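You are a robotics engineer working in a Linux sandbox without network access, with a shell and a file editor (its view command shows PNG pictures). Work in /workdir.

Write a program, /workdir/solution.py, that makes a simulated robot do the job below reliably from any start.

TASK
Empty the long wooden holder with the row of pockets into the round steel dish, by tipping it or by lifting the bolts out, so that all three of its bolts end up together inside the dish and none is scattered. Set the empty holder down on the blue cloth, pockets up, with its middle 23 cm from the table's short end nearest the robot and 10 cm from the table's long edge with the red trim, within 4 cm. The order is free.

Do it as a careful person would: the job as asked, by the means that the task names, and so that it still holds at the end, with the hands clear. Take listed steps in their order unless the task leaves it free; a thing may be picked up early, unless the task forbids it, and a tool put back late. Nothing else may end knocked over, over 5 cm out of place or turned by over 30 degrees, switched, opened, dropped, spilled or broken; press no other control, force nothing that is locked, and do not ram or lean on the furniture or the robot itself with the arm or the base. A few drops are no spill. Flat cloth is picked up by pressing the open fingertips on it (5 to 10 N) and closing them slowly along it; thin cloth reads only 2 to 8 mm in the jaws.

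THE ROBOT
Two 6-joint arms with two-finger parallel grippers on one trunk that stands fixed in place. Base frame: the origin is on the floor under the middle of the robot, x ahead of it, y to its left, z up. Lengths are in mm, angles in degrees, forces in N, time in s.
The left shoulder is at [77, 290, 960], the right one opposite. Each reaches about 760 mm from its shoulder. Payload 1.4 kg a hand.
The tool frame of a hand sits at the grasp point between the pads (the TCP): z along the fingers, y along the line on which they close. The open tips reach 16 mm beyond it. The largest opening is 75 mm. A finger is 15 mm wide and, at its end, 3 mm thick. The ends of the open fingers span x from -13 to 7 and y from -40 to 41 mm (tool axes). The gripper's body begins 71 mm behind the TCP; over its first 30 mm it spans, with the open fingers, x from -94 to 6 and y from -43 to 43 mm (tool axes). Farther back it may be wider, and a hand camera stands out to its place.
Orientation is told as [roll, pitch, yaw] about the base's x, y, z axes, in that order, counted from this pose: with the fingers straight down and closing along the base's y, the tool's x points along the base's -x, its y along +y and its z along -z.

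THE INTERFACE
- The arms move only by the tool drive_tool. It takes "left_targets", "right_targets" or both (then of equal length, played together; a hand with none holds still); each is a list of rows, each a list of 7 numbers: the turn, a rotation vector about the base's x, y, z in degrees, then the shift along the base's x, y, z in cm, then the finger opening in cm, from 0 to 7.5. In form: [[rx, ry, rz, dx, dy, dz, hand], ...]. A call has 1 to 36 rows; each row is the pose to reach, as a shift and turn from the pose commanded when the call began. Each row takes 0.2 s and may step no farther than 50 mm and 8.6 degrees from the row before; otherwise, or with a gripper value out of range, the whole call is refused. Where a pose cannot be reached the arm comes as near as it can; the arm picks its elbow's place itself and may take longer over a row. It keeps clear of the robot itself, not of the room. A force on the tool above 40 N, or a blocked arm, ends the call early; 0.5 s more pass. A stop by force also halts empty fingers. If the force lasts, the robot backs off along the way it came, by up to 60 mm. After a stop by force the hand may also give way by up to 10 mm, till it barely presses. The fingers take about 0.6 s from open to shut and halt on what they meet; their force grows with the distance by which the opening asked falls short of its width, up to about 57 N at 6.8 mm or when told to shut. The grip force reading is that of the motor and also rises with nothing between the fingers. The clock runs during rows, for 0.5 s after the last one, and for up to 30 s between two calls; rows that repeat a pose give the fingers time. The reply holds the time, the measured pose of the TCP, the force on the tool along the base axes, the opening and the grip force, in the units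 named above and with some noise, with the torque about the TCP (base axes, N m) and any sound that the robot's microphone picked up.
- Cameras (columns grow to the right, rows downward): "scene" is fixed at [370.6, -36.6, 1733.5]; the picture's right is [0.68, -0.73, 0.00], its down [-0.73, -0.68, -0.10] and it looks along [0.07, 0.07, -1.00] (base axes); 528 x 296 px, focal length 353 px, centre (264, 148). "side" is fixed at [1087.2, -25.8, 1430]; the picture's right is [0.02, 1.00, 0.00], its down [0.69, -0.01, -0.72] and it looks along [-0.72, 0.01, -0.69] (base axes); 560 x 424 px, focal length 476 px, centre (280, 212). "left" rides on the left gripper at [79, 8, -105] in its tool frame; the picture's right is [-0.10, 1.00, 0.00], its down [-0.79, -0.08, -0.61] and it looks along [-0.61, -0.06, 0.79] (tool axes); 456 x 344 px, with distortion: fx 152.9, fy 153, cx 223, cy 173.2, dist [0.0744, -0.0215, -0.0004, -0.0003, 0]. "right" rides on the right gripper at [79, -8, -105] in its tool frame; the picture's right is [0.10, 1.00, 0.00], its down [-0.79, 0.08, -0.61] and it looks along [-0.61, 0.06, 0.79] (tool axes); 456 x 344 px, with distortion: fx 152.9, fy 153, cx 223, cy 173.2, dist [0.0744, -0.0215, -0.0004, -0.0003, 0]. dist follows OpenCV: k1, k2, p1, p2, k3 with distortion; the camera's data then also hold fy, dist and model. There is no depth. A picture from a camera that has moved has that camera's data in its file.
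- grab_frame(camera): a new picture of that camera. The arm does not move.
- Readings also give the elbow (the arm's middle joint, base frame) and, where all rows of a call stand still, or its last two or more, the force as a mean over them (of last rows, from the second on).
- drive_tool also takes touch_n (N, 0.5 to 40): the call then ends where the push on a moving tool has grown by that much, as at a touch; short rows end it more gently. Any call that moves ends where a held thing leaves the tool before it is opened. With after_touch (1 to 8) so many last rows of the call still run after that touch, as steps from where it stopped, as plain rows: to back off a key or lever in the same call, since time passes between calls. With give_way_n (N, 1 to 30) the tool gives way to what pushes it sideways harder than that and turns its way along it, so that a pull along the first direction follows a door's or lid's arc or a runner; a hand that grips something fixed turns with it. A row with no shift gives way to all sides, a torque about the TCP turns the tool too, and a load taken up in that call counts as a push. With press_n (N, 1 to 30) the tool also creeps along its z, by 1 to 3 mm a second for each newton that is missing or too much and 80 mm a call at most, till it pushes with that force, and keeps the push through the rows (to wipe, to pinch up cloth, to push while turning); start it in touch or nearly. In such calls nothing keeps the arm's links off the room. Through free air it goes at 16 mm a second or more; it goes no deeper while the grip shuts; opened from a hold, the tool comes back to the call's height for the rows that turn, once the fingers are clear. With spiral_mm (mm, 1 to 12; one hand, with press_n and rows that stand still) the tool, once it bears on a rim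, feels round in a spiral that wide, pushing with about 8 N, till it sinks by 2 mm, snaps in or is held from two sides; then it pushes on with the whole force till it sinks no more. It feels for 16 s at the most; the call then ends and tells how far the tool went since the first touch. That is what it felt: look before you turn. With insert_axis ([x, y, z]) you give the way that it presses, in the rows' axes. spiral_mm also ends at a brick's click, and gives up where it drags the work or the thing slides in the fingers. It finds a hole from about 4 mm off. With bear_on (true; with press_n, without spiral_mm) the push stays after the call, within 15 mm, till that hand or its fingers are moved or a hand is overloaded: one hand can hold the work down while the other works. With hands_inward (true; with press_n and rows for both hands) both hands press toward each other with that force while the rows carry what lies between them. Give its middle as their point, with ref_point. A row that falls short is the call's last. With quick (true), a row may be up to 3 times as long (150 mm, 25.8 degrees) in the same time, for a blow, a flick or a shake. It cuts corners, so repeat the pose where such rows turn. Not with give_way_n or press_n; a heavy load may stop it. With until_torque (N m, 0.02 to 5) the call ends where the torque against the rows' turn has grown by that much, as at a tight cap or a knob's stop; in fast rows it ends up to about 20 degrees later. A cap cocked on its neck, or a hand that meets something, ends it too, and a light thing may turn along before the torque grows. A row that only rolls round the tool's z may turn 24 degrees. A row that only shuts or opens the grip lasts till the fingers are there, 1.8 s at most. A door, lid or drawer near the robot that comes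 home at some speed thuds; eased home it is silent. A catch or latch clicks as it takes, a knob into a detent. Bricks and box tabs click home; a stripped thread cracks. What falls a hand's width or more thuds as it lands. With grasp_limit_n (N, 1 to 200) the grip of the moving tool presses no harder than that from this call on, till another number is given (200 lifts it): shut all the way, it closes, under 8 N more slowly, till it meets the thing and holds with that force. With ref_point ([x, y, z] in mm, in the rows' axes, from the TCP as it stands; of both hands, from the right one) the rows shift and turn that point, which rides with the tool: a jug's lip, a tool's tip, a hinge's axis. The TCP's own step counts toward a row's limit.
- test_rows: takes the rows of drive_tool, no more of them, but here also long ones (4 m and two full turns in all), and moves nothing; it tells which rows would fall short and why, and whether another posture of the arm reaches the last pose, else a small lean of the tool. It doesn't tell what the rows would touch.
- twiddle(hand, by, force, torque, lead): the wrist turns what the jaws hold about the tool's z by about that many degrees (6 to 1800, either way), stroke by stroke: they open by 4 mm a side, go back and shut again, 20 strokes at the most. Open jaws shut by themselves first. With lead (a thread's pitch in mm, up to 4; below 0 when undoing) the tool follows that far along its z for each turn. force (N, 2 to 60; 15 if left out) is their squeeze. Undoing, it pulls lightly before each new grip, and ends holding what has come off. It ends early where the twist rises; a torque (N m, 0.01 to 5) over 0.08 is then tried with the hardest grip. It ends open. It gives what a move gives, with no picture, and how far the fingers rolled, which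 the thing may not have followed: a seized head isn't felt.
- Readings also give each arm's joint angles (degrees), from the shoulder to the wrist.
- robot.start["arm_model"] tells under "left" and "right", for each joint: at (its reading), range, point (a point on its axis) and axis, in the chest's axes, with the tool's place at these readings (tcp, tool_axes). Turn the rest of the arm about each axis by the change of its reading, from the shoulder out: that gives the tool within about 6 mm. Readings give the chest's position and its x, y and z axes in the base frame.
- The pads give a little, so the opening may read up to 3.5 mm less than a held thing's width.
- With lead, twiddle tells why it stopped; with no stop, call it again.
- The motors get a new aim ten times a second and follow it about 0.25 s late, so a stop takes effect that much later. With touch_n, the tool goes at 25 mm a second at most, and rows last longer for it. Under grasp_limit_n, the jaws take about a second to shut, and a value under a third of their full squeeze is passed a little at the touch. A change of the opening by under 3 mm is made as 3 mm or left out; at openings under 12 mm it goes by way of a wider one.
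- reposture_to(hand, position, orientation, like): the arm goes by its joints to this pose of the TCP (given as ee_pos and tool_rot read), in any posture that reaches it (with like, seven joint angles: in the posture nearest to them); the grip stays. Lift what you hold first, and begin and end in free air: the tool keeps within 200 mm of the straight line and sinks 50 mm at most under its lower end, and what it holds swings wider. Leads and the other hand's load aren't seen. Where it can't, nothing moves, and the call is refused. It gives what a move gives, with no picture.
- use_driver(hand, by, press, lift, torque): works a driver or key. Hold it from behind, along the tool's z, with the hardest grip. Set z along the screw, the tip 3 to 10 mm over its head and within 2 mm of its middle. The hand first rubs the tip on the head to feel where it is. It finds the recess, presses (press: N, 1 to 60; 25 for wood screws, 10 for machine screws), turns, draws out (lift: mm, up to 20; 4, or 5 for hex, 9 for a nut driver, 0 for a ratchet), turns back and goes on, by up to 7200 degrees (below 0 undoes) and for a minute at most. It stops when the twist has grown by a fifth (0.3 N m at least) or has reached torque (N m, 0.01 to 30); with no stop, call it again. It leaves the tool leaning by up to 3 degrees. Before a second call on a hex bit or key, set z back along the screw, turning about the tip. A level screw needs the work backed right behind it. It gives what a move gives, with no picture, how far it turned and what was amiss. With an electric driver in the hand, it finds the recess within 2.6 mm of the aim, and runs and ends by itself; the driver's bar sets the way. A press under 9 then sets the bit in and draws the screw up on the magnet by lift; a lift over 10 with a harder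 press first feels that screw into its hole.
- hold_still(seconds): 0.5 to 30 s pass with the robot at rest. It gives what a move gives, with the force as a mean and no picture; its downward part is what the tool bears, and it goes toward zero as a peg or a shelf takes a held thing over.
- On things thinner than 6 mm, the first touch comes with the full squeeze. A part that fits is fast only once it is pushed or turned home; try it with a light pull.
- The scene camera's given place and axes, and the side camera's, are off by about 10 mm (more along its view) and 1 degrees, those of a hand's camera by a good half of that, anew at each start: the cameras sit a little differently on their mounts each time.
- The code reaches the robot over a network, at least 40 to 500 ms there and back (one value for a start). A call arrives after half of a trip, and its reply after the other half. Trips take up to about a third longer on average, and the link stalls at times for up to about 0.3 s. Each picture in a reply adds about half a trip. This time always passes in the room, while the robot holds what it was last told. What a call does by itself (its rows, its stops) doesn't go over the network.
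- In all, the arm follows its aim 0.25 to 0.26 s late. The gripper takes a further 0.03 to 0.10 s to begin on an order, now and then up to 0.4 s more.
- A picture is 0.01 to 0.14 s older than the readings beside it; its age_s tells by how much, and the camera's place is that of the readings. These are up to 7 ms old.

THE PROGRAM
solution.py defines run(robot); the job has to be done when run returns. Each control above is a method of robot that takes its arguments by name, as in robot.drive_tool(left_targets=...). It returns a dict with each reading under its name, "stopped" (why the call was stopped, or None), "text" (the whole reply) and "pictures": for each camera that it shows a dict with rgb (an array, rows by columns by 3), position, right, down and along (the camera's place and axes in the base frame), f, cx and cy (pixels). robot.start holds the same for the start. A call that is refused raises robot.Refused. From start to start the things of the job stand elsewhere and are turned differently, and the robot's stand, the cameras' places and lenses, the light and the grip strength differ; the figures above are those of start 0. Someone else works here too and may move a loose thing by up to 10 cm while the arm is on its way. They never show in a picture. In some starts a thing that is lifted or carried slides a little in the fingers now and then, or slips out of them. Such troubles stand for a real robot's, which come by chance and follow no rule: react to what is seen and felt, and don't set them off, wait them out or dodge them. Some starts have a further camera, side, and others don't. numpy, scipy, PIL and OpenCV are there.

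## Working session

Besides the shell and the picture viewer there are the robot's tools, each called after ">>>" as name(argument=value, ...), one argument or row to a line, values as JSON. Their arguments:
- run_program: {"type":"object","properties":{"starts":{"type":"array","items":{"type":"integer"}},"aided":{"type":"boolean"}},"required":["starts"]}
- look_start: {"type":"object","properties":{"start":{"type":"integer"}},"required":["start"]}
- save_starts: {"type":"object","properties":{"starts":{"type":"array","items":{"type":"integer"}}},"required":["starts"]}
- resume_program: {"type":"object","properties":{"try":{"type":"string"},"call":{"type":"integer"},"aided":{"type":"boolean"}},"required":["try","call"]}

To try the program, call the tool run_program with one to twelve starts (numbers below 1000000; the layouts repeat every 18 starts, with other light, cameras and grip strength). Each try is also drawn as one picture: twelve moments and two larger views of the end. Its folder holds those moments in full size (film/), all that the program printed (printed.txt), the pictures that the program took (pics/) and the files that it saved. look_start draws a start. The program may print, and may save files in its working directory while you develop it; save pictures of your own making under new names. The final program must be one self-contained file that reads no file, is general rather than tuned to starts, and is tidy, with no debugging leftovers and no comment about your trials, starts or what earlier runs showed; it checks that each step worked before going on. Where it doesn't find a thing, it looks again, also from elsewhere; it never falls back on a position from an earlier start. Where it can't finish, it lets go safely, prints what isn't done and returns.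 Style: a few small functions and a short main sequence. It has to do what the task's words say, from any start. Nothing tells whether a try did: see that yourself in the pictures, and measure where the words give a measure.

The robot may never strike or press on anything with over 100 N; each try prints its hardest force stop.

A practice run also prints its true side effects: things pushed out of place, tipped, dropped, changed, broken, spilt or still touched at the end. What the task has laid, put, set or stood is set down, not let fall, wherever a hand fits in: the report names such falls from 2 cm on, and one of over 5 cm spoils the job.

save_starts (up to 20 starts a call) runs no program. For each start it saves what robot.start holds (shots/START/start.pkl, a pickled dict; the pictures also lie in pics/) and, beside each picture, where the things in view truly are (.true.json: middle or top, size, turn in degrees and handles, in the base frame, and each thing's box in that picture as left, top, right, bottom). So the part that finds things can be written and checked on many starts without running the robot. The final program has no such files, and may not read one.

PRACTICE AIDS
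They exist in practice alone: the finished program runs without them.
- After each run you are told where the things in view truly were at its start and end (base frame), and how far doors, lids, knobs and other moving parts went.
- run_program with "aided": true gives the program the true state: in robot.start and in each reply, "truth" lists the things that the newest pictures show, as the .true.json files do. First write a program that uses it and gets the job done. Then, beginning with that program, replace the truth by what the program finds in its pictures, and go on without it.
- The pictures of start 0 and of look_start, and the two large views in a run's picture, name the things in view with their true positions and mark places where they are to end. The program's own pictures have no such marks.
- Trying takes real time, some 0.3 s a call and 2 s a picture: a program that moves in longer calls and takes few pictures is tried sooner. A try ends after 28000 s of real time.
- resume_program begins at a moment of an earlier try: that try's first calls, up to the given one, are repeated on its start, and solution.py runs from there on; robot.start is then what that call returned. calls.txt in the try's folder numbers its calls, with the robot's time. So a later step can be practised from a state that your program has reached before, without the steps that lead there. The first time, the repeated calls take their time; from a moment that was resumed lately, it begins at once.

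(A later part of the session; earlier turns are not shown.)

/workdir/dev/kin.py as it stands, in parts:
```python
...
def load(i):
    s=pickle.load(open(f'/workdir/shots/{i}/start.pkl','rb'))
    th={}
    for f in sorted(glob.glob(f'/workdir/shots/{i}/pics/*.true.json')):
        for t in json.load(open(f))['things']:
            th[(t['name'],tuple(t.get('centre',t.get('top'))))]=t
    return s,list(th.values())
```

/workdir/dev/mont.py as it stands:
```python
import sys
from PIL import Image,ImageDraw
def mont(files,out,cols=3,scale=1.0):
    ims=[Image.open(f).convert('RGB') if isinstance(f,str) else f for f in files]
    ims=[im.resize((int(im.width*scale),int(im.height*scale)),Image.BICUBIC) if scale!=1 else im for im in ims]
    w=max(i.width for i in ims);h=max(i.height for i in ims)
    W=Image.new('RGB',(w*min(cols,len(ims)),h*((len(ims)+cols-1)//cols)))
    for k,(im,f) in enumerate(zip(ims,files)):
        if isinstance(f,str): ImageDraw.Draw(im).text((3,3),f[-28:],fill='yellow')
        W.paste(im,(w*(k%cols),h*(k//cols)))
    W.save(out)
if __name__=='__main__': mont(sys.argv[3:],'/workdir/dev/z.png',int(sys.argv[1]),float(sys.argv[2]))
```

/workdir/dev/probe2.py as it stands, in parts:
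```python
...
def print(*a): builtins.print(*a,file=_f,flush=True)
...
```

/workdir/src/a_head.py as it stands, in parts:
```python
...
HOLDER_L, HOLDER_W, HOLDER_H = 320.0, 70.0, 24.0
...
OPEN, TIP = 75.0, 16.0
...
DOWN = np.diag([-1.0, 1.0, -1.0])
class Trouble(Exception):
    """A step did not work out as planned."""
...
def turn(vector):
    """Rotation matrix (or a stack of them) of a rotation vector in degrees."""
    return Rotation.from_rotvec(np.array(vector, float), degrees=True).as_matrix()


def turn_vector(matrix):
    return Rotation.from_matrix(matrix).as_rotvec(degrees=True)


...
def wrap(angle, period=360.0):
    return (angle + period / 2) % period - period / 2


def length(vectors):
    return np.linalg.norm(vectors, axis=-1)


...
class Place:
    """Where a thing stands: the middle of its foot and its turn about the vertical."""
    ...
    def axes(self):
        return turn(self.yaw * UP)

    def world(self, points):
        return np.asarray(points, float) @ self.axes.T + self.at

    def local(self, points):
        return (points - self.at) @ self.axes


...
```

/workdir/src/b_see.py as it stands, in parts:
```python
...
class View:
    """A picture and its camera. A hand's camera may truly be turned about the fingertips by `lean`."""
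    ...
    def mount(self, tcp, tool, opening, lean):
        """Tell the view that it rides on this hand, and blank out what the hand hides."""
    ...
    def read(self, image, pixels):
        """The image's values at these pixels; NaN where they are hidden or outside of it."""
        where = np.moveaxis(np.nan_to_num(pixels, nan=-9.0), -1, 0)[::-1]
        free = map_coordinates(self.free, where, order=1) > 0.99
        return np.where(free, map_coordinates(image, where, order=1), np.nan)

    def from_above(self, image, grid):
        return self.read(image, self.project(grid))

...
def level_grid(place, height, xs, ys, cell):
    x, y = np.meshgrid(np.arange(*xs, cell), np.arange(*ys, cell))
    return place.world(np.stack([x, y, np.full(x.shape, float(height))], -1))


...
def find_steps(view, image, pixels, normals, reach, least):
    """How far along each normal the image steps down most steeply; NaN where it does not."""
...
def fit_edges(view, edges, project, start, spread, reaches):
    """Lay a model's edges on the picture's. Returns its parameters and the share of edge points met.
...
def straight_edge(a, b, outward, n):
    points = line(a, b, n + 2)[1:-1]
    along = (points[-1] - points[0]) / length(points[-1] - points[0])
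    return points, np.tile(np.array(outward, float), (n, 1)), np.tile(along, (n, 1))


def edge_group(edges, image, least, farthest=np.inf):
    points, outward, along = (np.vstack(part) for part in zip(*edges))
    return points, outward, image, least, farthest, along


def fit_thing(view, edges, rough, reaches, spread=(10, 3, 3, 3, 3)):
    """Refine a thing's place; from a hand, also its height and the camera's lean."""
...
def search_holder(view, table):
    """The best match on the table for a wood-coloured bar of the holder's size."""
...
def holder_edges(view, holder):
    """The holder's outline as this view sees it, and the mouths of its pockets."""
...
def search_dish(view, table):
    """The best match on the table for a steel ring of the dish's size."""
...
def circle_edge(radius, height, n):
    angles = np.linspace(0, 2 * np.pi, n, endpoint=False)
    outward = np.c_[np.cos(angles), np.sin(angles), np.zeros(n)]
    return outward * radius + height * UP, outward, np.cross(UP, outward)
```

View /workdir/dev/z.png

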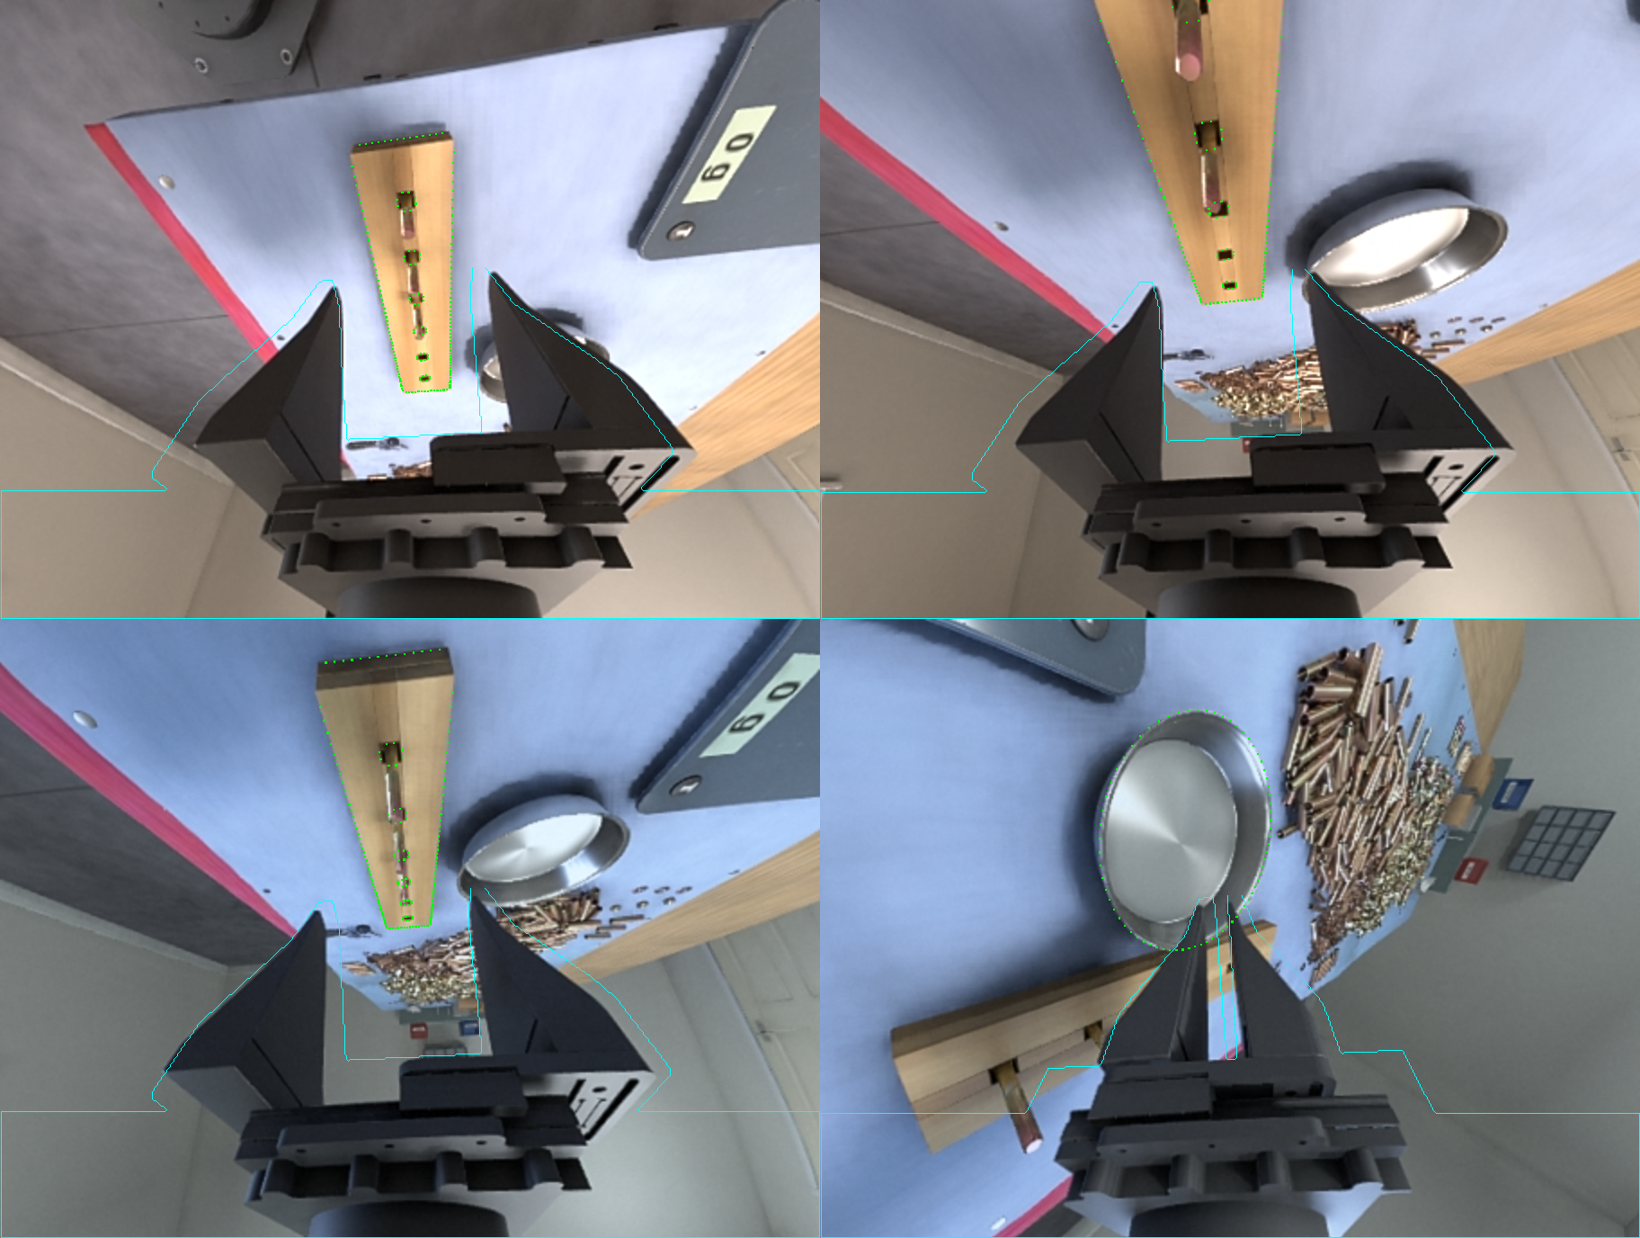

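```bash
cd /workdir; cat >> src/b_see.py <<'E'
def finger_edges(view, opening):
    """The outlines of the two fingers as the hand's camera sees them, in the tool frame."""
    edges = []
    for side in (-1, 1):
        def point(x, thickness, z):
            return x, side * (opening / 2 + thickness), z
        edges += [straight_edge(point(7, 2.4, 13), point(7, 7.2, -14), (0, side, 0), 8),
                  straight_edge(point(7, 7.2, -14), point(7, 24.5, -50), (0, side, 0), 10),
                  straight_edge(point(-8, 0, 15), point(-38, 0, -18), (0, -side, 0), 10),
                  straight_edge(point(7, 0.6, 15), point(7, 1.8, 15), (1, 0, 1), 3)]
    return [edge_group(edges, -view.light, 0.12)]


def find_camera_shift(view, tcp, tool, opening):
    """How far the hand's camera sits from its stated place, in the tool frame; None if not clear."""
    def project(points, shift):
        return view.project((points - shift) @ tool.T + tcp)

    edges = finger_edges(view, opening)
    fits = [fit_edges(view, edges, project, (0, y, 0), (6, 6, 6), (12, 8, 5, 3, 2, 2)) for y in (0, -5, 5)]
    shift, [(met, seen)] = max(fits, key=lambda fit: fit[1][0][0])
    return shift if met > 0.7 * seen else None


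E
cat > dev/t_fing.py <<'E'
import sys,glob,os,pickle;sys.path.insert(0,'/workdir/dev')
from mont import *
exec(open('/workdir/src/a_head.py').read()+open('/workdir/src/b_see.py').read())
np.set_printoptions(suppress=True,precision=1,linewidth=200)
S=[];ims=[];RES=[]
for i in range(38):
    s=pickle.load(open(f'/workdir/shots/{i}/start.pkl','rb'))
    for h in('left','right'):
        v=View(s['pictures'][h]);tcp=np.array(s[h+'_ee_pos']);R=Rotation.from_euler('xyz',s[h+'_tool_rot'],degrees=True).as_matrix()@DOWN
        sh=find_camera_shift(v,tcp,R,s[h+'_width'])
        if sh is None: print(i,h,'none');continue
        S.append(sh)
        e=finger_edges(v,75)[0];pr=lambda P:v.project((P-sh)@R.T+tcp)
        px=pr(e[0]);n=(pr(e[0]+e[5])-px)[:,::-1]*[1,-1];n*=np.sign(((pr(e[0]+e[1])-px)*n).sum(1))[:,None];n/=length(n)[:,None]
        RES.append(find_steps(v,e[2],px,n,3,.12))
        if i in (1,5,14):
            im=Image.fromarray(v.picture['rgb']).crop((110,135,350,245)).resize((720,330),Image.BICUBIC);d=ImageDraw.Draw(im)
            for x,y in px: x=(x-110+.5)*3;y=(y-135+.5)*3;d.rectangle((x-.6,y-.6,x+.6,y+.6),fill='lime')
            ims.append(im)
S=np.array(S);print(len(S),S.mean(0),S.std(0),abs(S).max(0));print(np.nanmedian(RES,0).reshape(2,-1))
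mont(ims,'/workdir/dev/z.png',2)
for st in (7,13):
    L,P,T=pickle.load(open(f'/workdir/runs/005_start{st}/log.pkl','rb'))
    print([(p['cam'][0],round(p['w']),find_camera_shift(View(p['pic']),*p['pose'],p['w'])) for p in P if p['w'] is not None])
E
python3 dev/t_fing.py | sed 's/array//g'
```

```text
1 left none
2 left none
3 right none
4 left none
5 left none
6 left none
8 left none
8 right none
10 left none
10 right none
11 left none
13 right none
14 right none
15 right none
16 left none
16 right none
17 right none
21 right none
22 left none
27 left none
28 right none
29 left none
30 left none
31 right none
33 right none
37 left none
50 [-0.   0.4  3.5] [4.7 3.6 3.9] [10.6  9.  10.3]
[[-0.1 -0.1 -0.1 -0.1 -0.1 -0.2 -0.1  0.2  0.6  0.4  0.3  0.1 -0.1 -0.3 -0.5 -0.7 -1.1 -1.2 -0.2 -0.2 -0.2 -0.4 -0.5 -0.7 -1.  -1.2 -1.4 -1.5  0.4  0.3  0.1]
 [-0.1 -0.1 -0.1 -0.1 -0.1 -0.1 -0.   0.2  0.6  0.5  0.4  0.1 -0.  -0.2 -0.4 -0.6 -0.7 -1.2 -0.   0.  -0.  -0.1 -0.3 -0.5 -0.6 -0.9 -0.9 -1.2  0.6  0.5  0.4]]
[('l', 75, ([-1.8, -6.2,  6. ])), ('l', 75, ([-2.2, -6.5,  6.6])), ('l', 75, ([-2.5, -6.4,  6.7])), ('l', 50, ([-2.4, -6.2,  6. ])), ('l', 25, ([-2.5, -6.2,  6.3])), ('l', 0, None), ('l', 75, ([-1.4, -6.7,  6.5])), ('l', 75, ([-2.5, -6.3,  6.5])), ('l', 12, ([-2.2, -6.2,  3.8])), ('l', 12, ([-1.7, -6.3,  2.7])), ('r', 12, ([-0.8, -0.8,  3.5])), ('r', 12, None)]
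[('l', 75, ([-1.4,  2.3,  6.3])), ('l', 75, ([-1.4,  2.2,  5.9])), ('l', 75, ([-1.4,  2.2,  6.3])), ('l', 50, ([-1.6,  1.9,  6.5])), ('l', 25, ([-1.8,  1.8,  6.3])), ('l', 0, None), ('l', 12, None), ('l', 12, None), ('r', 12, None), ('r', 12, None)]
```

View /workdir/dev/z.png

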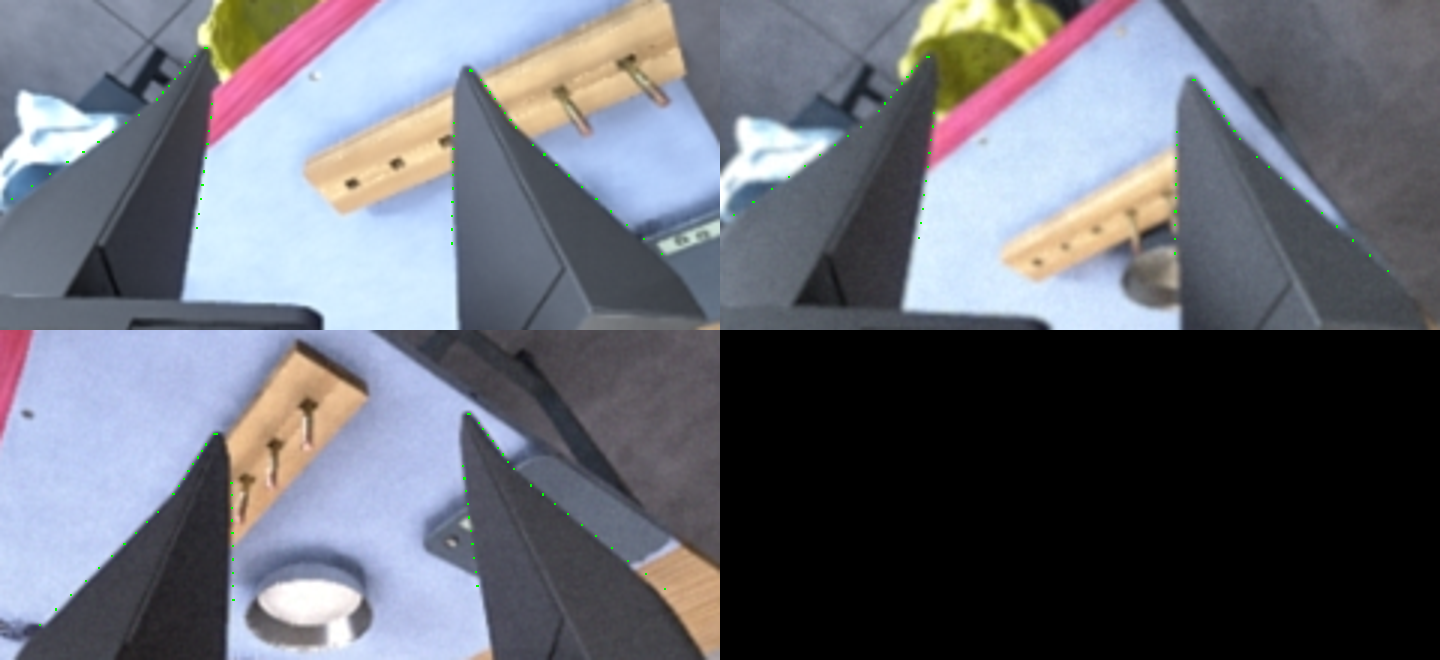

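```bash
cd /workdir; cat > dev/t_fing2.py <<'E'
import sys,glob,os,pickle;sys.path.insert(0,'/workdir/dev')
exec(open('/workdir/src/a_head.py').read()+open('/workdir/src/b_see.py').read())
from scipy.optimize import least_squares
np.set_printoptions(suppress=True,precision=2,linewidth=200)
M=np.array([2.4,7.2,-14,24.5,-8,-38,15,0.])
def model(M,opening):
    edges=[]
    for side in(-1,1):
        point=lambda x,t,z:(x,side*(opening/2+t),z)
        edges += [straight_edge(point(7, M[0], M[6]-2), point(7, M[1], M[2]), (0, side, 0), 8),
                  straight_edge(point(7, M[1], M[2]), point(7, M[3], -50), (0, side, 0), 10),
                  straight_edge(point(M[4], M[7], M[6]), point(M[5], M[7], -18), (0, -side, 0), 10),
                  straight_edge(point(7, 0.6, M[6]), point(7, 1.8, M[6]), (1, 0, 1), 3)]
    return edges
D=[]
for i in range(38):
    s=pickle.load(open(f'/workdir/shots/{i}/start.pkl','rb'))
    for h in('left','right'):
        D.append((View(s['pictures'][h]),np.array(s[h+'_ee_pos']),Rotation.from_euler('xyz',s[h+'_tool_rot'],degrees=True).as_matrix()@DOWN,s[h+'_width'],(i,h)))
for st in (7,13):
    L,P,T=pickle.load(open(f'/workdir/runs/005_start{st}/log.pkl','rb'))
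    D+=[(View(p['pic']),*p['pose'],p['w'],(st,p['cam'])) for p in P[3:6]]
for it in range(3):
    finger_edges=lambda v,o:[edge_group(model(M,o),-v.light,.12)]
    obs=[];keys={}
    for v,tcp,R,w,k in D:
        sh=find_camera_shift(v,tcp,R,w)
        if sh is None: continue
        e=finger_edges(v,w)[0];pr=lambda P:v.project((P-sh)@R.T+tcp)
        px=pr(e[0]);n=(pr(e[0]+e[5])-px)[:,::-1]*[1,-1];n*=np.sign(((pr(e[0]+e[1])-px)*n).sum(1))[:,None];n/=length(n)[:,None]
        st=find_steps(v,e[2],px,n,2.5,.12);ok=np.isfinite(st)
        keys.setdefault(k,sh);obs.append((v,tcp,R,w,list(keys).index(k),ok,(px+n*st[:,None])[ok],n[ok]))
    def res(x):
        S=x[8:].reshape(-1,3);o=[S.mean(0)*20,(x[:8]-M)*.02];c={}
        for v,tcp,R,w,k,ok,q,n in obs:
            w=round(w)
            if w not in c:c[w]=np.vstack([e[0] for e in model(x[:8],w)])
            o.append(((v.project((c[w][ok]-S[k])@R.T+tcp)-q)*n).sum(1)*(1 if w>70 else 3))
        return np.concatenate(o)
    r=least_squares(res,np.r_[M,np.ravel(list(keys.values()))],loss='soft_l1',f_scale=.4,max_nfev=8)
    M=r.x[:8];print(len(obs),M,np.median(abs(r.fun)),r.x[8:].reshape(-1,3).std(0))
E
time python3 dev/t_fing2.py
```

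```text
56 [  2.25   6.95 -10.98  23.4  -10.21 -34.32  15.9    0.58] 0.24257498062057792 [4.82 3.69 4.36]
77 [  2.48   6.91 -10.07  23.75  -8.73 -32.74  16.26   0.5 ] 0.21511078765587044 [5.06 3.61 5.58]
74 [  2.77   7.19 -11.51  23.38  -6.91 -30.2   14.95   0.43] 0.21445187445683112 [5.03 3.65 5.98]
real	0m23.913s
user	0m26.017s
sys	0m0.664s
```

```bash
cd /workdir; python3 - <<'E'
s=open('src/b_see.py').read()
a=s.index('        edges += [straight_edge(point(7, 2.4');b=s.index('    return [edge_group(edges, -view.light, 0.12)]')
s=s[:a]+'''        edges += [straight_edge(point(7, 2.5, 14), point(7, 7, -11), (0, side, 0), 8),
                  straight_edge(point(7, 7, -11), point(7, 23.5, -50), (0, side, 0), 10),
                  straight_edge(point(-9, 0.5, TIP), point(-33, 0.5, -18), (0, -side, 0), 10),
                  straight_edge(point(7, 0.6, TIP), point(7, 1.8, TIP), (1, 0, 1), 3)]
'''+s[b:]
open('src/b_see.py','w').write(s)
E
python3 dev/t_fing.py | sed 's/array//g' | grep -v none | cut -c1-330
cat > dev/t_occ.py <<'E'
import sys,time,glob,os;sys.path.insert(0,'/workdir/dev')
from kin import load
from mont import *
exec(open('/workdir/src/a_head.py').read()+open('/workdir/src/b_see.py').read())
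np.set_printoptions(suppress=True,precision=2,linewidth=200)
ims=[]
for i in range(38):
    s,th=load(i);T={t['name']:t for t in th}
    v=View(s['pictures']['scene'])
    c=T['left end of the cloth'];tt=Place(np.array(c['top']),c['yaw']);tt=Place(tt.world([-230,-210,0]),tt.yaw)
    sh,h=search_holder(v,tt); h,_,mh=fit_thing(v,holder_edges(v,h),h,(4,3,2,2))
    g=level_grid(h,HOLDER_H,(-175,175),(-45,45),1.)
    px=v.project(g).astype(np.float32)
    ims.append(Image.fromarray(cv2.remap(v.picture['rgb'],px[...,0],px[...,1],cv2.INTER_CUBIC)))
mont(ims,'/workdir/dev/z.png',4,1.1)
E
python3 dev/t_occ.py
```

```text
69 [0.2 0.9 3.2] [4.9 3.6 5.2] [11.4  9.1 18.2]
[[-0.2 -0.1 -0.2 -0.2 -0.2 -0.1 -0.1 -0.1 -0.   0.   0.   0.  -0.  -0.1 -0.  -0.1 -0.1 -0.3 -0.3 -0.4 -0.1 -0.  -0.1 -0.1 -0.2 -0.3 -0.3 -0.4 -0.  -0.  -0.1]
 [ 0.   0.  -0.   0.   0.  -0.   0.   0.   0.1  0.1  0.1  0.1  0.1  0.1  0.1  0.2  0.2  0.2 -0.1  0.   0.1  0.2  0.1  0.1  0.   0.  -0.  -0.   0.   0.  -0. ]]
[('l', 75, ([-1.4, -6.2,  5.8])), ('l', 75, ([-1.7, -6.5,  5.7])), ('l', 75, ([-1.9, -6.3,  5.7])), ('l', 50, ([-1.8, -6.2,  5.4])), ('l', 25, ([-1.5, -6.2,  5.3])), ('l', 0, None), ('l', 75, ([-0.9, -6.7,  5.5])), ('l', 75, ([-1.8, -6.2,  5.1])), ('l', 12, ([-1.7, -6.2,  3.5])), ('l', 12, ([-1.1, -6.3,  2.2])), ('r', 12, ([-1.1
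[('l', 75, ([-0.8,  2.4,  5.2])), ('l', 75, ([-1.1,  2.2,  5.9])), ('l', 75, ([-1. ,  2.2,  5.6])), ('l', 50, ([-1.1,  2. ,  5.9])), ('l', 25, ([-0.7,  2. ,  4.8])), ('l', 0, None), ('l', 12, ([0.2, 2.5, 2.3])), ('l', 12, ([-0.2,  2.6,  2.3])), ('r', 12, ([-0.3,  4.1,  1.3])), ('r', 12, None)]
```

View /workdir/dev/z.png

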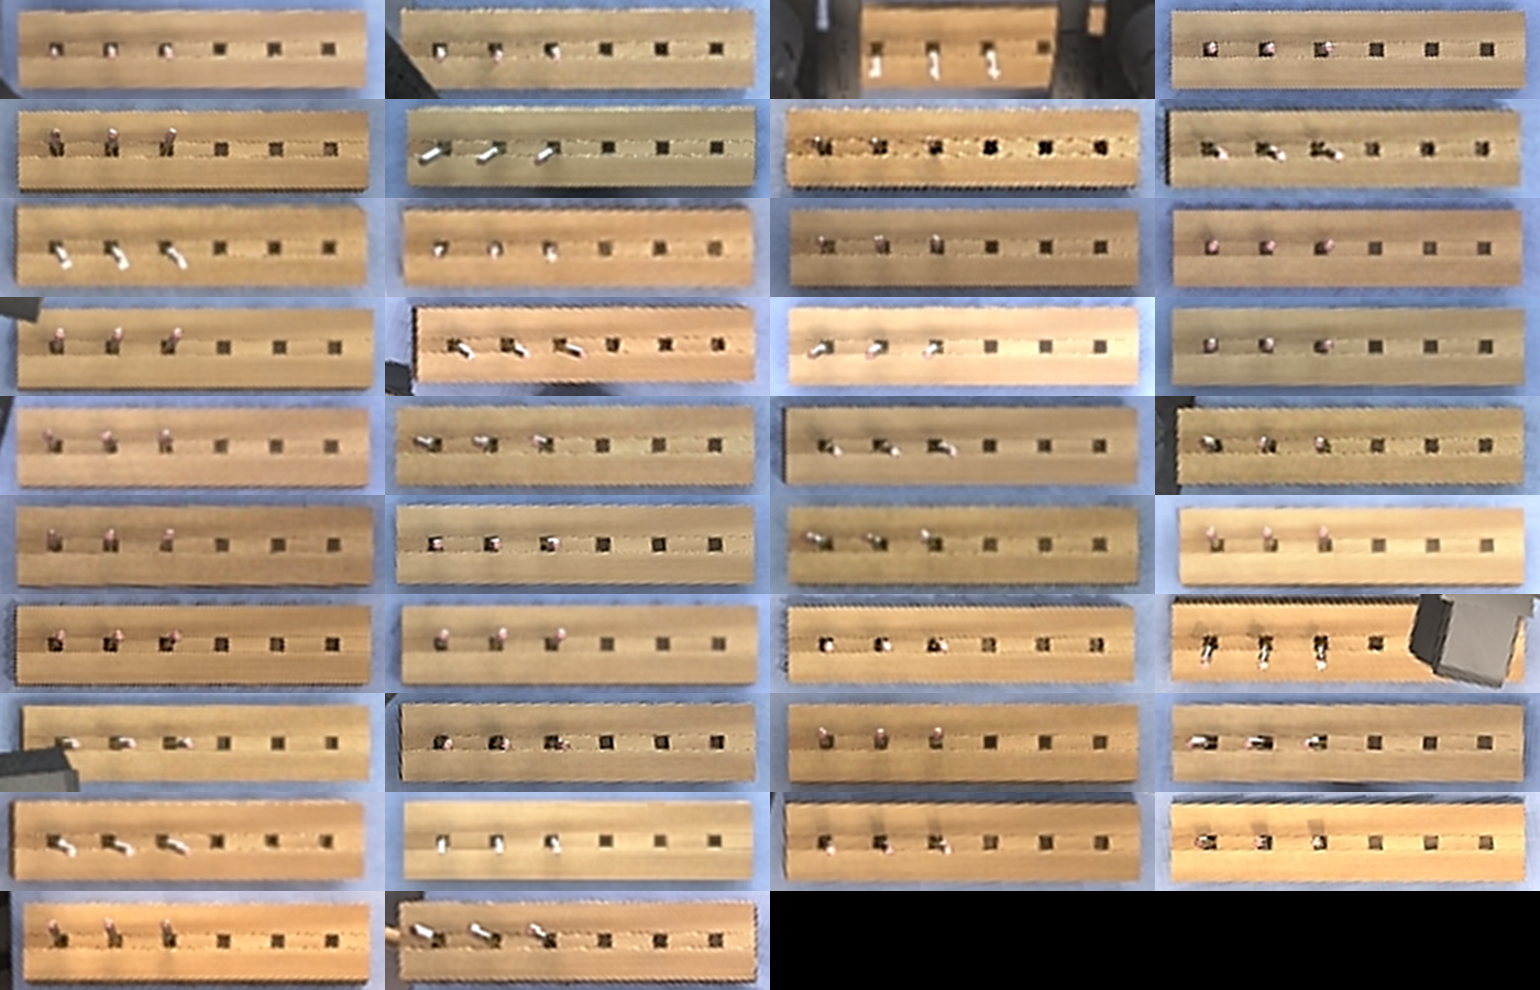

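```bash
cd /workdir; python3 - <<'E'
s=open('src/b_see.py').read()
a=s.index('        edges += [straight_edge(point(7, 2.5');b=s.index('    return [edge_group(edges, -view.light, 0.12)]')
s=s[:a]+'''        edges += [straight_edge(point(7, 2.5, 12), point(7, 7, -13), (0, side, 0), 8),
                  straight_edge(point(7, 7, -13), point(7, 23.5, -52), (0, side, 0), 10),
                  straight_edge(point(-9, 0.5, 14), point(-33, 0.5, -20), (0, -side, 0), 10),
                  straight_edge(point(7, 0.6, 14), point(7, 1.8, 14), (1, 0, 1), 3)]
'''+s[b:]
s+='''def best_fit(view, edges_of, roughs, spread):
    """Fit from each rough place and keep the best: (place, lean, edge points met, edge points seen)."""
    reaches = (12, 9, 7, 5, 4, 3, 2, 2) if view.on_hand else (4, 3, 2, 2)
    fits = []
    for rough in roughs:
        place, lean, counts = fit_thing(view, edges_of(rough), rough, reaches, spread)
        fits.append((place, lean, *counts[0], sum(2.5 * met - 1.5 * seen for met, seen in counts)))
    return max(fits, key=lambda fit: fit[4] + 6 * (fit is fits[0]))[:4]


def find_holder(view, table, known=None):
    """The holder's place and the view's lean. A known place only adds one more guess to try."""
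    score, found = search_holder(view, table)
    roughs = [known] if known and view.on_hand else []
    if score > (0.4 if view.on_hand else 0.75):
        if known:
            found.yaw = known.yaw + wrap(found.yaw - known.yaw, 180)
        roughs.append(found)
    if roughs:
        place, lean, met, seen = best_fit(view, lambda at: holder_edges(view, at), roughs, (8, 2, 3, 3, 3))
        if met > 35 and met > 0.7 * seen:
            return place, lean
    raise Trouble("the holder is not in sight")


def find_dish(view, table, known=None):
    """The dish's place and the view's lean. A known place only adds one more guess to try."""
    score, found = search_dish(view, table)
    if not view.on_hand and score > 0.7:
        return found, view.lean
    roughs = ([known] if known else []) + ([found] if score > 0.5 else [])
    if view.on_hand and roughs:
        rim = [edge_group([circle_edge(DISH_R, DISH_H, 72)], view.warm, 0.04)]
        place, lean, met, seen = best_fit(view, lambda at: rim, roughs, (6, 0.01, 2, 2, 0.01))
        if met > 25 and met > 0.6 * seen:
            return place, lean
    raise Trouble("the dish is not in sight")


def bolt_signs(view, holder):
    """For each pocket, how much bare metal shows where a bolt standing in it would be."""
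    top = view.from_above(view.rgb[..., 1], level_grid(holder, HOLDER_H, (-150, 150), (-28, 28), 4.0))
    tint = view.from_above(view.rgb[..., 2], level_grid(holder, HOLDER_H, (-150, 150), (-28, 28), 4.0)) / top
    metal = (view.rgb[..., 2] - np.nanmedian(tint) * view.rgb[..., 1]) / np.nanmedian(top)
    eye, signs = holder.local(view.eye), []
    for x in POCKETS:
        points = np.array(list(product(x + np.arange(-5, 6, 2.5), np.arange(-5, 6, 2.5), range(35, 80, 5))), float)
        behind = points + (points - eye) * ((points[:, 2:] - HOLDER_H) / (eye[2] - points[:, 2:]))
        over_wood = (abs(behind[:, :2]) < [HOLDER_L / 2 - 7, HOLDER_W / 2 - 7]).all(1)
        values = np.nan_to_num(view.from_above(metal, holder.world(points[over_wood])))
        signs.append(np.sort(np.r_[values, np.zeros(10)])[-10:].mean())
    return np.array(signs)


'''
open('src/b_see.py','w').write(s)
s=open('dev/t_occ.py').read()
s=s[:s.index('    g=level_grid')]+"    b=bolt_signs(v,h);print(i,'%.2f/%.2f'%(b[:3].min(),b[3:].max()),end='  ')\n"
s=s.replace("['scene']","[sys.argv[1]]")
open('dev/t_occ.py','w').write(s)
E
python3 dev/t_occ.py scene; echo;  python3 dev/t_occ.py side
cat > src/c_arm.py <<'E'
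# ---------------------------------------------------------------- moving

def angle_about(axis, a, b):
    """The turn about the axis that brings the direction a nearest to b."""
    dot = lambda u, v: (u * v).sum(-1)
    return np.degrees(np.arctan2(dot(axis, np.cross(a, b)), dot(a, b) - dot(a, axis) * dot(b, axis)))


def apply(matrices, vectors):
    return (matrices @ vectors[..., None])[..., 0]


class Arm:
    """One arm: its kinematics, its moves and its camera. Poses are (TCP, tool axes as columns)."""

    PARKED = np.array([-45.0, 0, 100, 70, 90, 0])
    FRICTION_LAG = np.array([0.12, 0.7, 0.45, 0.35, 0.3, 0.28])

    def __init__(self, robot, side):
        self.robot, self.side, self.reply = robot, side, robot.start
        model = robot.start["arm_model"][side]
        chest, origin = np.array(robot.start["chest axes"]).T, np.array(robot.start["chest position"])
        self.joints = length(np.array(model["axis"])) > 0.5
        self.home, self.limits = (np.array(model[k])[self.joints] for k in ("at", "range"))
        self.points = np.array(model["point"])[self.joints] @ chest.T + origin
        self.axes = np.array(model["axis"])[self.joints] @ chest.T
        self.axes /= length(self.axes)[:, None]
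        self.tcp = chest @ model["tcp"] + origin
        self.tool = Rotation.from_matrix(chest @ np.array(model["tool_axes"]).T).as_matrix()
        self.aim, self.opening = self.home, OPEN
        self.lean, self.camera_shifts = np.zeros(3), []

    def pose_at(self, q):
        q = np.asarray(q) - self.home
        p, tool = self.tcp, self.tool
        for k in range(5, -1, -1):
            joint = turn(q[..., k, None] * self.axes[k])
            p, tool = self.points[k] + apply(joint, p - self.points[k]), joint @ tool
        return p, tool

    def solve(self, p, tool):
        """Joint angles that bring the true hand to these poses, and their room to the limits (< 0: none)."""
        base, shoulder, elbow, fore, _, hand = self.points
        swing, pitch, _, _, side, roll = self.axes
        wrist = hand + roll * ((self.points[4] - hand) @ roll)
        change = turn(-self.lean) @ tool @ self.tool.T
        target = p + apply(change, wrist - self.tcp)
        q1 = angle_about(swing, wrist - base, target - base)
        back = turn(-q1[..., None] * swing)
        change, target = back @ change, base + apply(back, target - base)
        pointing = apply(change, roll)
        slope = angle_about(pitch, np.cross(pitch, roll), np.cross(pitch, pointing))
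        tipped = turn(slope[..., None] * pitch)
        q5 = angle_about(apply(tipped, side), apply(tipped, roll), pointing)
        q6 = angle_about(pointing, apply(tipped, side), apply(change, side))
        span = target + apply(tipped, fore - wrist) - shoulder
        upper, lower = elbow - shoulder, fore - elbow
        cosine = (length(span) ** 2 - upper @ upper - lower @ lower) / (2 * length(upper) * length(lower))
        bend, bend_now = np.degrees(np.arccos(np.clip(cosine, -1, 1))), angle_about(pitch, upper, lower)
        q3 = np.sign(bend_now) * bend - bend_now
        q2 = angle_about(pitch, upper + apply(turn(q3[..., None] * pitch), lower), span)
        q = self.home + np.stack([q1, q2, q3, slope - q2 - q3, q5, q6], -1)
        q = self.limits.mean(1) + wrap(q - self.limits.mean(1))
        room = np.minimum(q - self.limits[:, 0], self.limits[:, 1] - q).min(-1)
        return q, np.minimum(room, (bend - 8) / 2)

    def reading(self, name):
        return self.reply[f"{self.side}_{name}"]

    @property
    def pose_read(self):
        tool = Rotation.from_euler("xyz", self.reading("tool_rot"), degrees=True).as_matrix() @ DOWN
        return np.array(self.reading("ee_pos")), tool

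    @property
    def pose(self):
        p, tool = self.pose_read
        return p, turn(self.lean) @ tool

    @property
    def q(self):
        return np.array(self.reading("joint angles"))[self.joints]

    def play(self, path):
        """Send these joint angles as rows. Raises Trouble where the robot ends the move early."""
        for k in range(0, len(path), 36):
            (p0, tool0), (p, tool) = self.pose_at(self.aim), self.pose_at(path[k:k + 36])
            rows = np.c_[turn_vector(tool @ tool0.T), (p - p0) / 10, np.full(len(p), self.opening / 10)]
            try:
                self.reply = self.robot.drive_tool(**{f"{self.side}_targets": rows.round(3).tolist()})
            except self.robot.Refused as why:
                raise Trouble(f"a move was refused: {why}")
            self.aim = path[k:k + 36][-1]
            if self.reply["stopped"] or abs(self.q - self.aim).max() > 8:
                self.aim = self.q
                raise Trouble(f"a move ended early: {self.reply['stopped']}")

    def follow(self, path, speed=30.0, lead=0.0):
        """Go along joint angles, starting and ending gently, at up to `speed` mm a row."""
        path = np.clip(path + lead, self.limits[:, 0] + 0.7, self.limits[:, 1] - 0.7)
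        path = np.vstack([self.aim, path])
        p, tool = self.pose_at(path)
        turned = length(turn_vector(tool[1:] @ tool[:-1].transpose(0, 2, 1)))
        effort = np.maximum(length(np.diff(p, axis=0)) / speed, turned / min(7.5, speed / 3.5))
        done = np.r_[0, np.cumsum(np.maximum(effort, abs(np.diff(path, axis=0)).max(1) / 8) + 1e-6)]
        n = int(done[-1]) + 3
        pace = np.minimum(np.minimum(np.arange(1, n + 1), np.arange(n, 0, -1)) / 3, 1)
        marks = np.r_[np.cumsum(pace) / pace.sum(), 1] * done[-1]
        self.play(np.stack([np.interp(marks, done, joint) for joint in path.T], 1))

    def reach(self, p, tool):
        q, room = self.solve(p, tool)
        if np.min(room) < 1:
            raise Trouble("out of reach")
        return q

    def go(self, p, tool, speed=12.0, within=np.inf):
        """Take the hand straight to a pose, leading the joints by their friction, and settle within so many mm."""
        goal, extra = self.reach(p, tool), 0
        for _ in range(3):
            p0, tool0 = self.pose
            part = np.linspace(0, 1, 9)[1:, None]
            path, room = self.solve(p0 + part * (p - p0), turn(part * turn_vector(tool @ tool0.T)) @ tool0)
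            path = path if room.min() > 0 else self.q + part * (goal - self.q)
            self.follow(path, speed, self.FRICTION_LAG * np.tanh((goal - self.q) / 0.3) + extra)
            if length((self.pose[0] - p) * [1, 1, 0.7]) < within:
                break
            extra = np.clip(extra + 0.6 * (goal - self.q), -1, 1)

    def grip(self, opening):
        self.opening = opening
        self.play(np.tile(self.aim, (3, 1)))

    def look(self):
        """A picture from the hand's camera, whose place on the hand is checked against the fingers in it."""
        picture = self.robot.grab_frame(camera=self.side)["pictures"][self.side]
        (tcp, tool), width = self.pose_read, self.reading("width")
        view = View(picture)
        if width > 30 and self.opening > 30 and len(self.camera_shifts) < 7:
            shift = find_camera_shift(view, tcp, tool, width)
            self.camera_shifts += [] if shift is None else [shift]
        if self.camera_shifts:
            view.eye = view.eye + tool @ np.median(self.camera_shifts, 0)
        view.mount(tcp, tool, width, self.lean)
        return view


E
cat > dev/t_ik.py <<'E'
import sys,time,glob,os,pickle
exec(''.join(open(f).read() for f in sorted(glob.glob('/workdir/src/[abc]*.py'))))
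class Rb: start=pickle.load(open('/workdir/shots/3/start.pkl','rb'))
for h in('left','right'):
    a=Arm(Rb,h);rng=np.random.default_rng(0)
    q=rng.uniform([-60,-20,25,-80,10,-110],[100,100,150,80,170,110],(20000,6))
    p,R=a.pose_at(q);t=time.time();q2,room=a.solve(p,R);print(time.time()-t)
    p2,R2=a.pose_at(q2);ok=room>0
    print(ok.mean(),np.percentile(length(p2-p)[ok],[50,99,100]),np.percentile(abs(q2-q).max(1),[50,90,99]),a.solve(p[0],R[0]),q[0])
E
python3 dev/t_ik.py
```

```text
0 0.15/0.05  1 0.17/0.05  2 0.08/0.28  3 0.22/0.03  4 0.10/0.03  5 0.32/0.07  6 0.06/0.07  7 0.20/0.11  8 0.29/0.04  9 0.18/0.04  10 0.12/0.03  11 0.19/0.02  12 0.20/0.03  13 0.06/0.03  14 0.18/0.05  15 0.15/0.03  16 0.07/0.02  17 0.18/0.02  18 0.18/0.04  19 0.21/0.04  20 0.10/0.02  21 0.20/0.04  22 0.09/0.02  23 0.12/0.03  24 0.16/0.05  25 0.18/0.02  26 0.22/0.04  27 0.24/0.23  28 0.21/0.04  29 0.13/0.06  30 0.19/0.04  31 0.21/0.05  32 0.25/0.15  33 0.22/0.05  34 0.19/0.03  35 0.16/0.04  36 0.10/0.04  37 0.22/0.04  
0 0.09/0.05  1 0.16/0.04  2 0.04/0.02  3 0.10/0.02  4 0.38/0.10  5 0.10/0.05  6 0.17/0.05  7 0.24/0.04  8 0.29/0.06  9 0.04/0.01  10 0.00/0.03  11 0.04/0.05  12 0.22/0.04  13 0.03/0.03  14 0.04/0.06  15 0.08/0.04  16 0.13/0.04  17 0.14/0.04  18 0.20/0.03  19 0.14/0.04  20 0.26/0.21  21 0.02/0.02  22 0.06/0.03  23 0.08/0.03  24 0.05/0.03  25 0.24/0.03  26 0.07/0.02  27 0.16/0.03  28 0.08/0.03  29 0.21/0.03  30 0.18/0.06  31 0.27/0.03  32 0.10/0.06  33 0.10/0.06  34 0.08/0.02  35 0.15/0.04  36 0.03/0.05  37 0.00/0.04  0.028105735778808594
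0.9943 [0.01737726 0.03659073 0.04274136] [0.00414059 0.01451286 0.13830947] (array([ 41.91066238,  12.36571584,  30.14158923, -77.3627158 ,
       140.12507164,  90.81103904]), np.float64(4.195405346967377)) [ 41.91386997  12.37440565  30.12169049 -77.35557832 140.12323827
  90.806227  ]
0.02579212188720703
0.9943 [0.00964051 0.02222974 0.02493022] [0.0052077  0.0213402  0.11508691] (array([ 41.91205534,  12.36758896,  30.13319355, -77.35084723,
       140.12427438,  90.81440907]), np.float64(4.186863833517309)) [ 41.91386997  12.37440565  30.12169049 -77.35557832 140.12323827
  90.806227  ]
```

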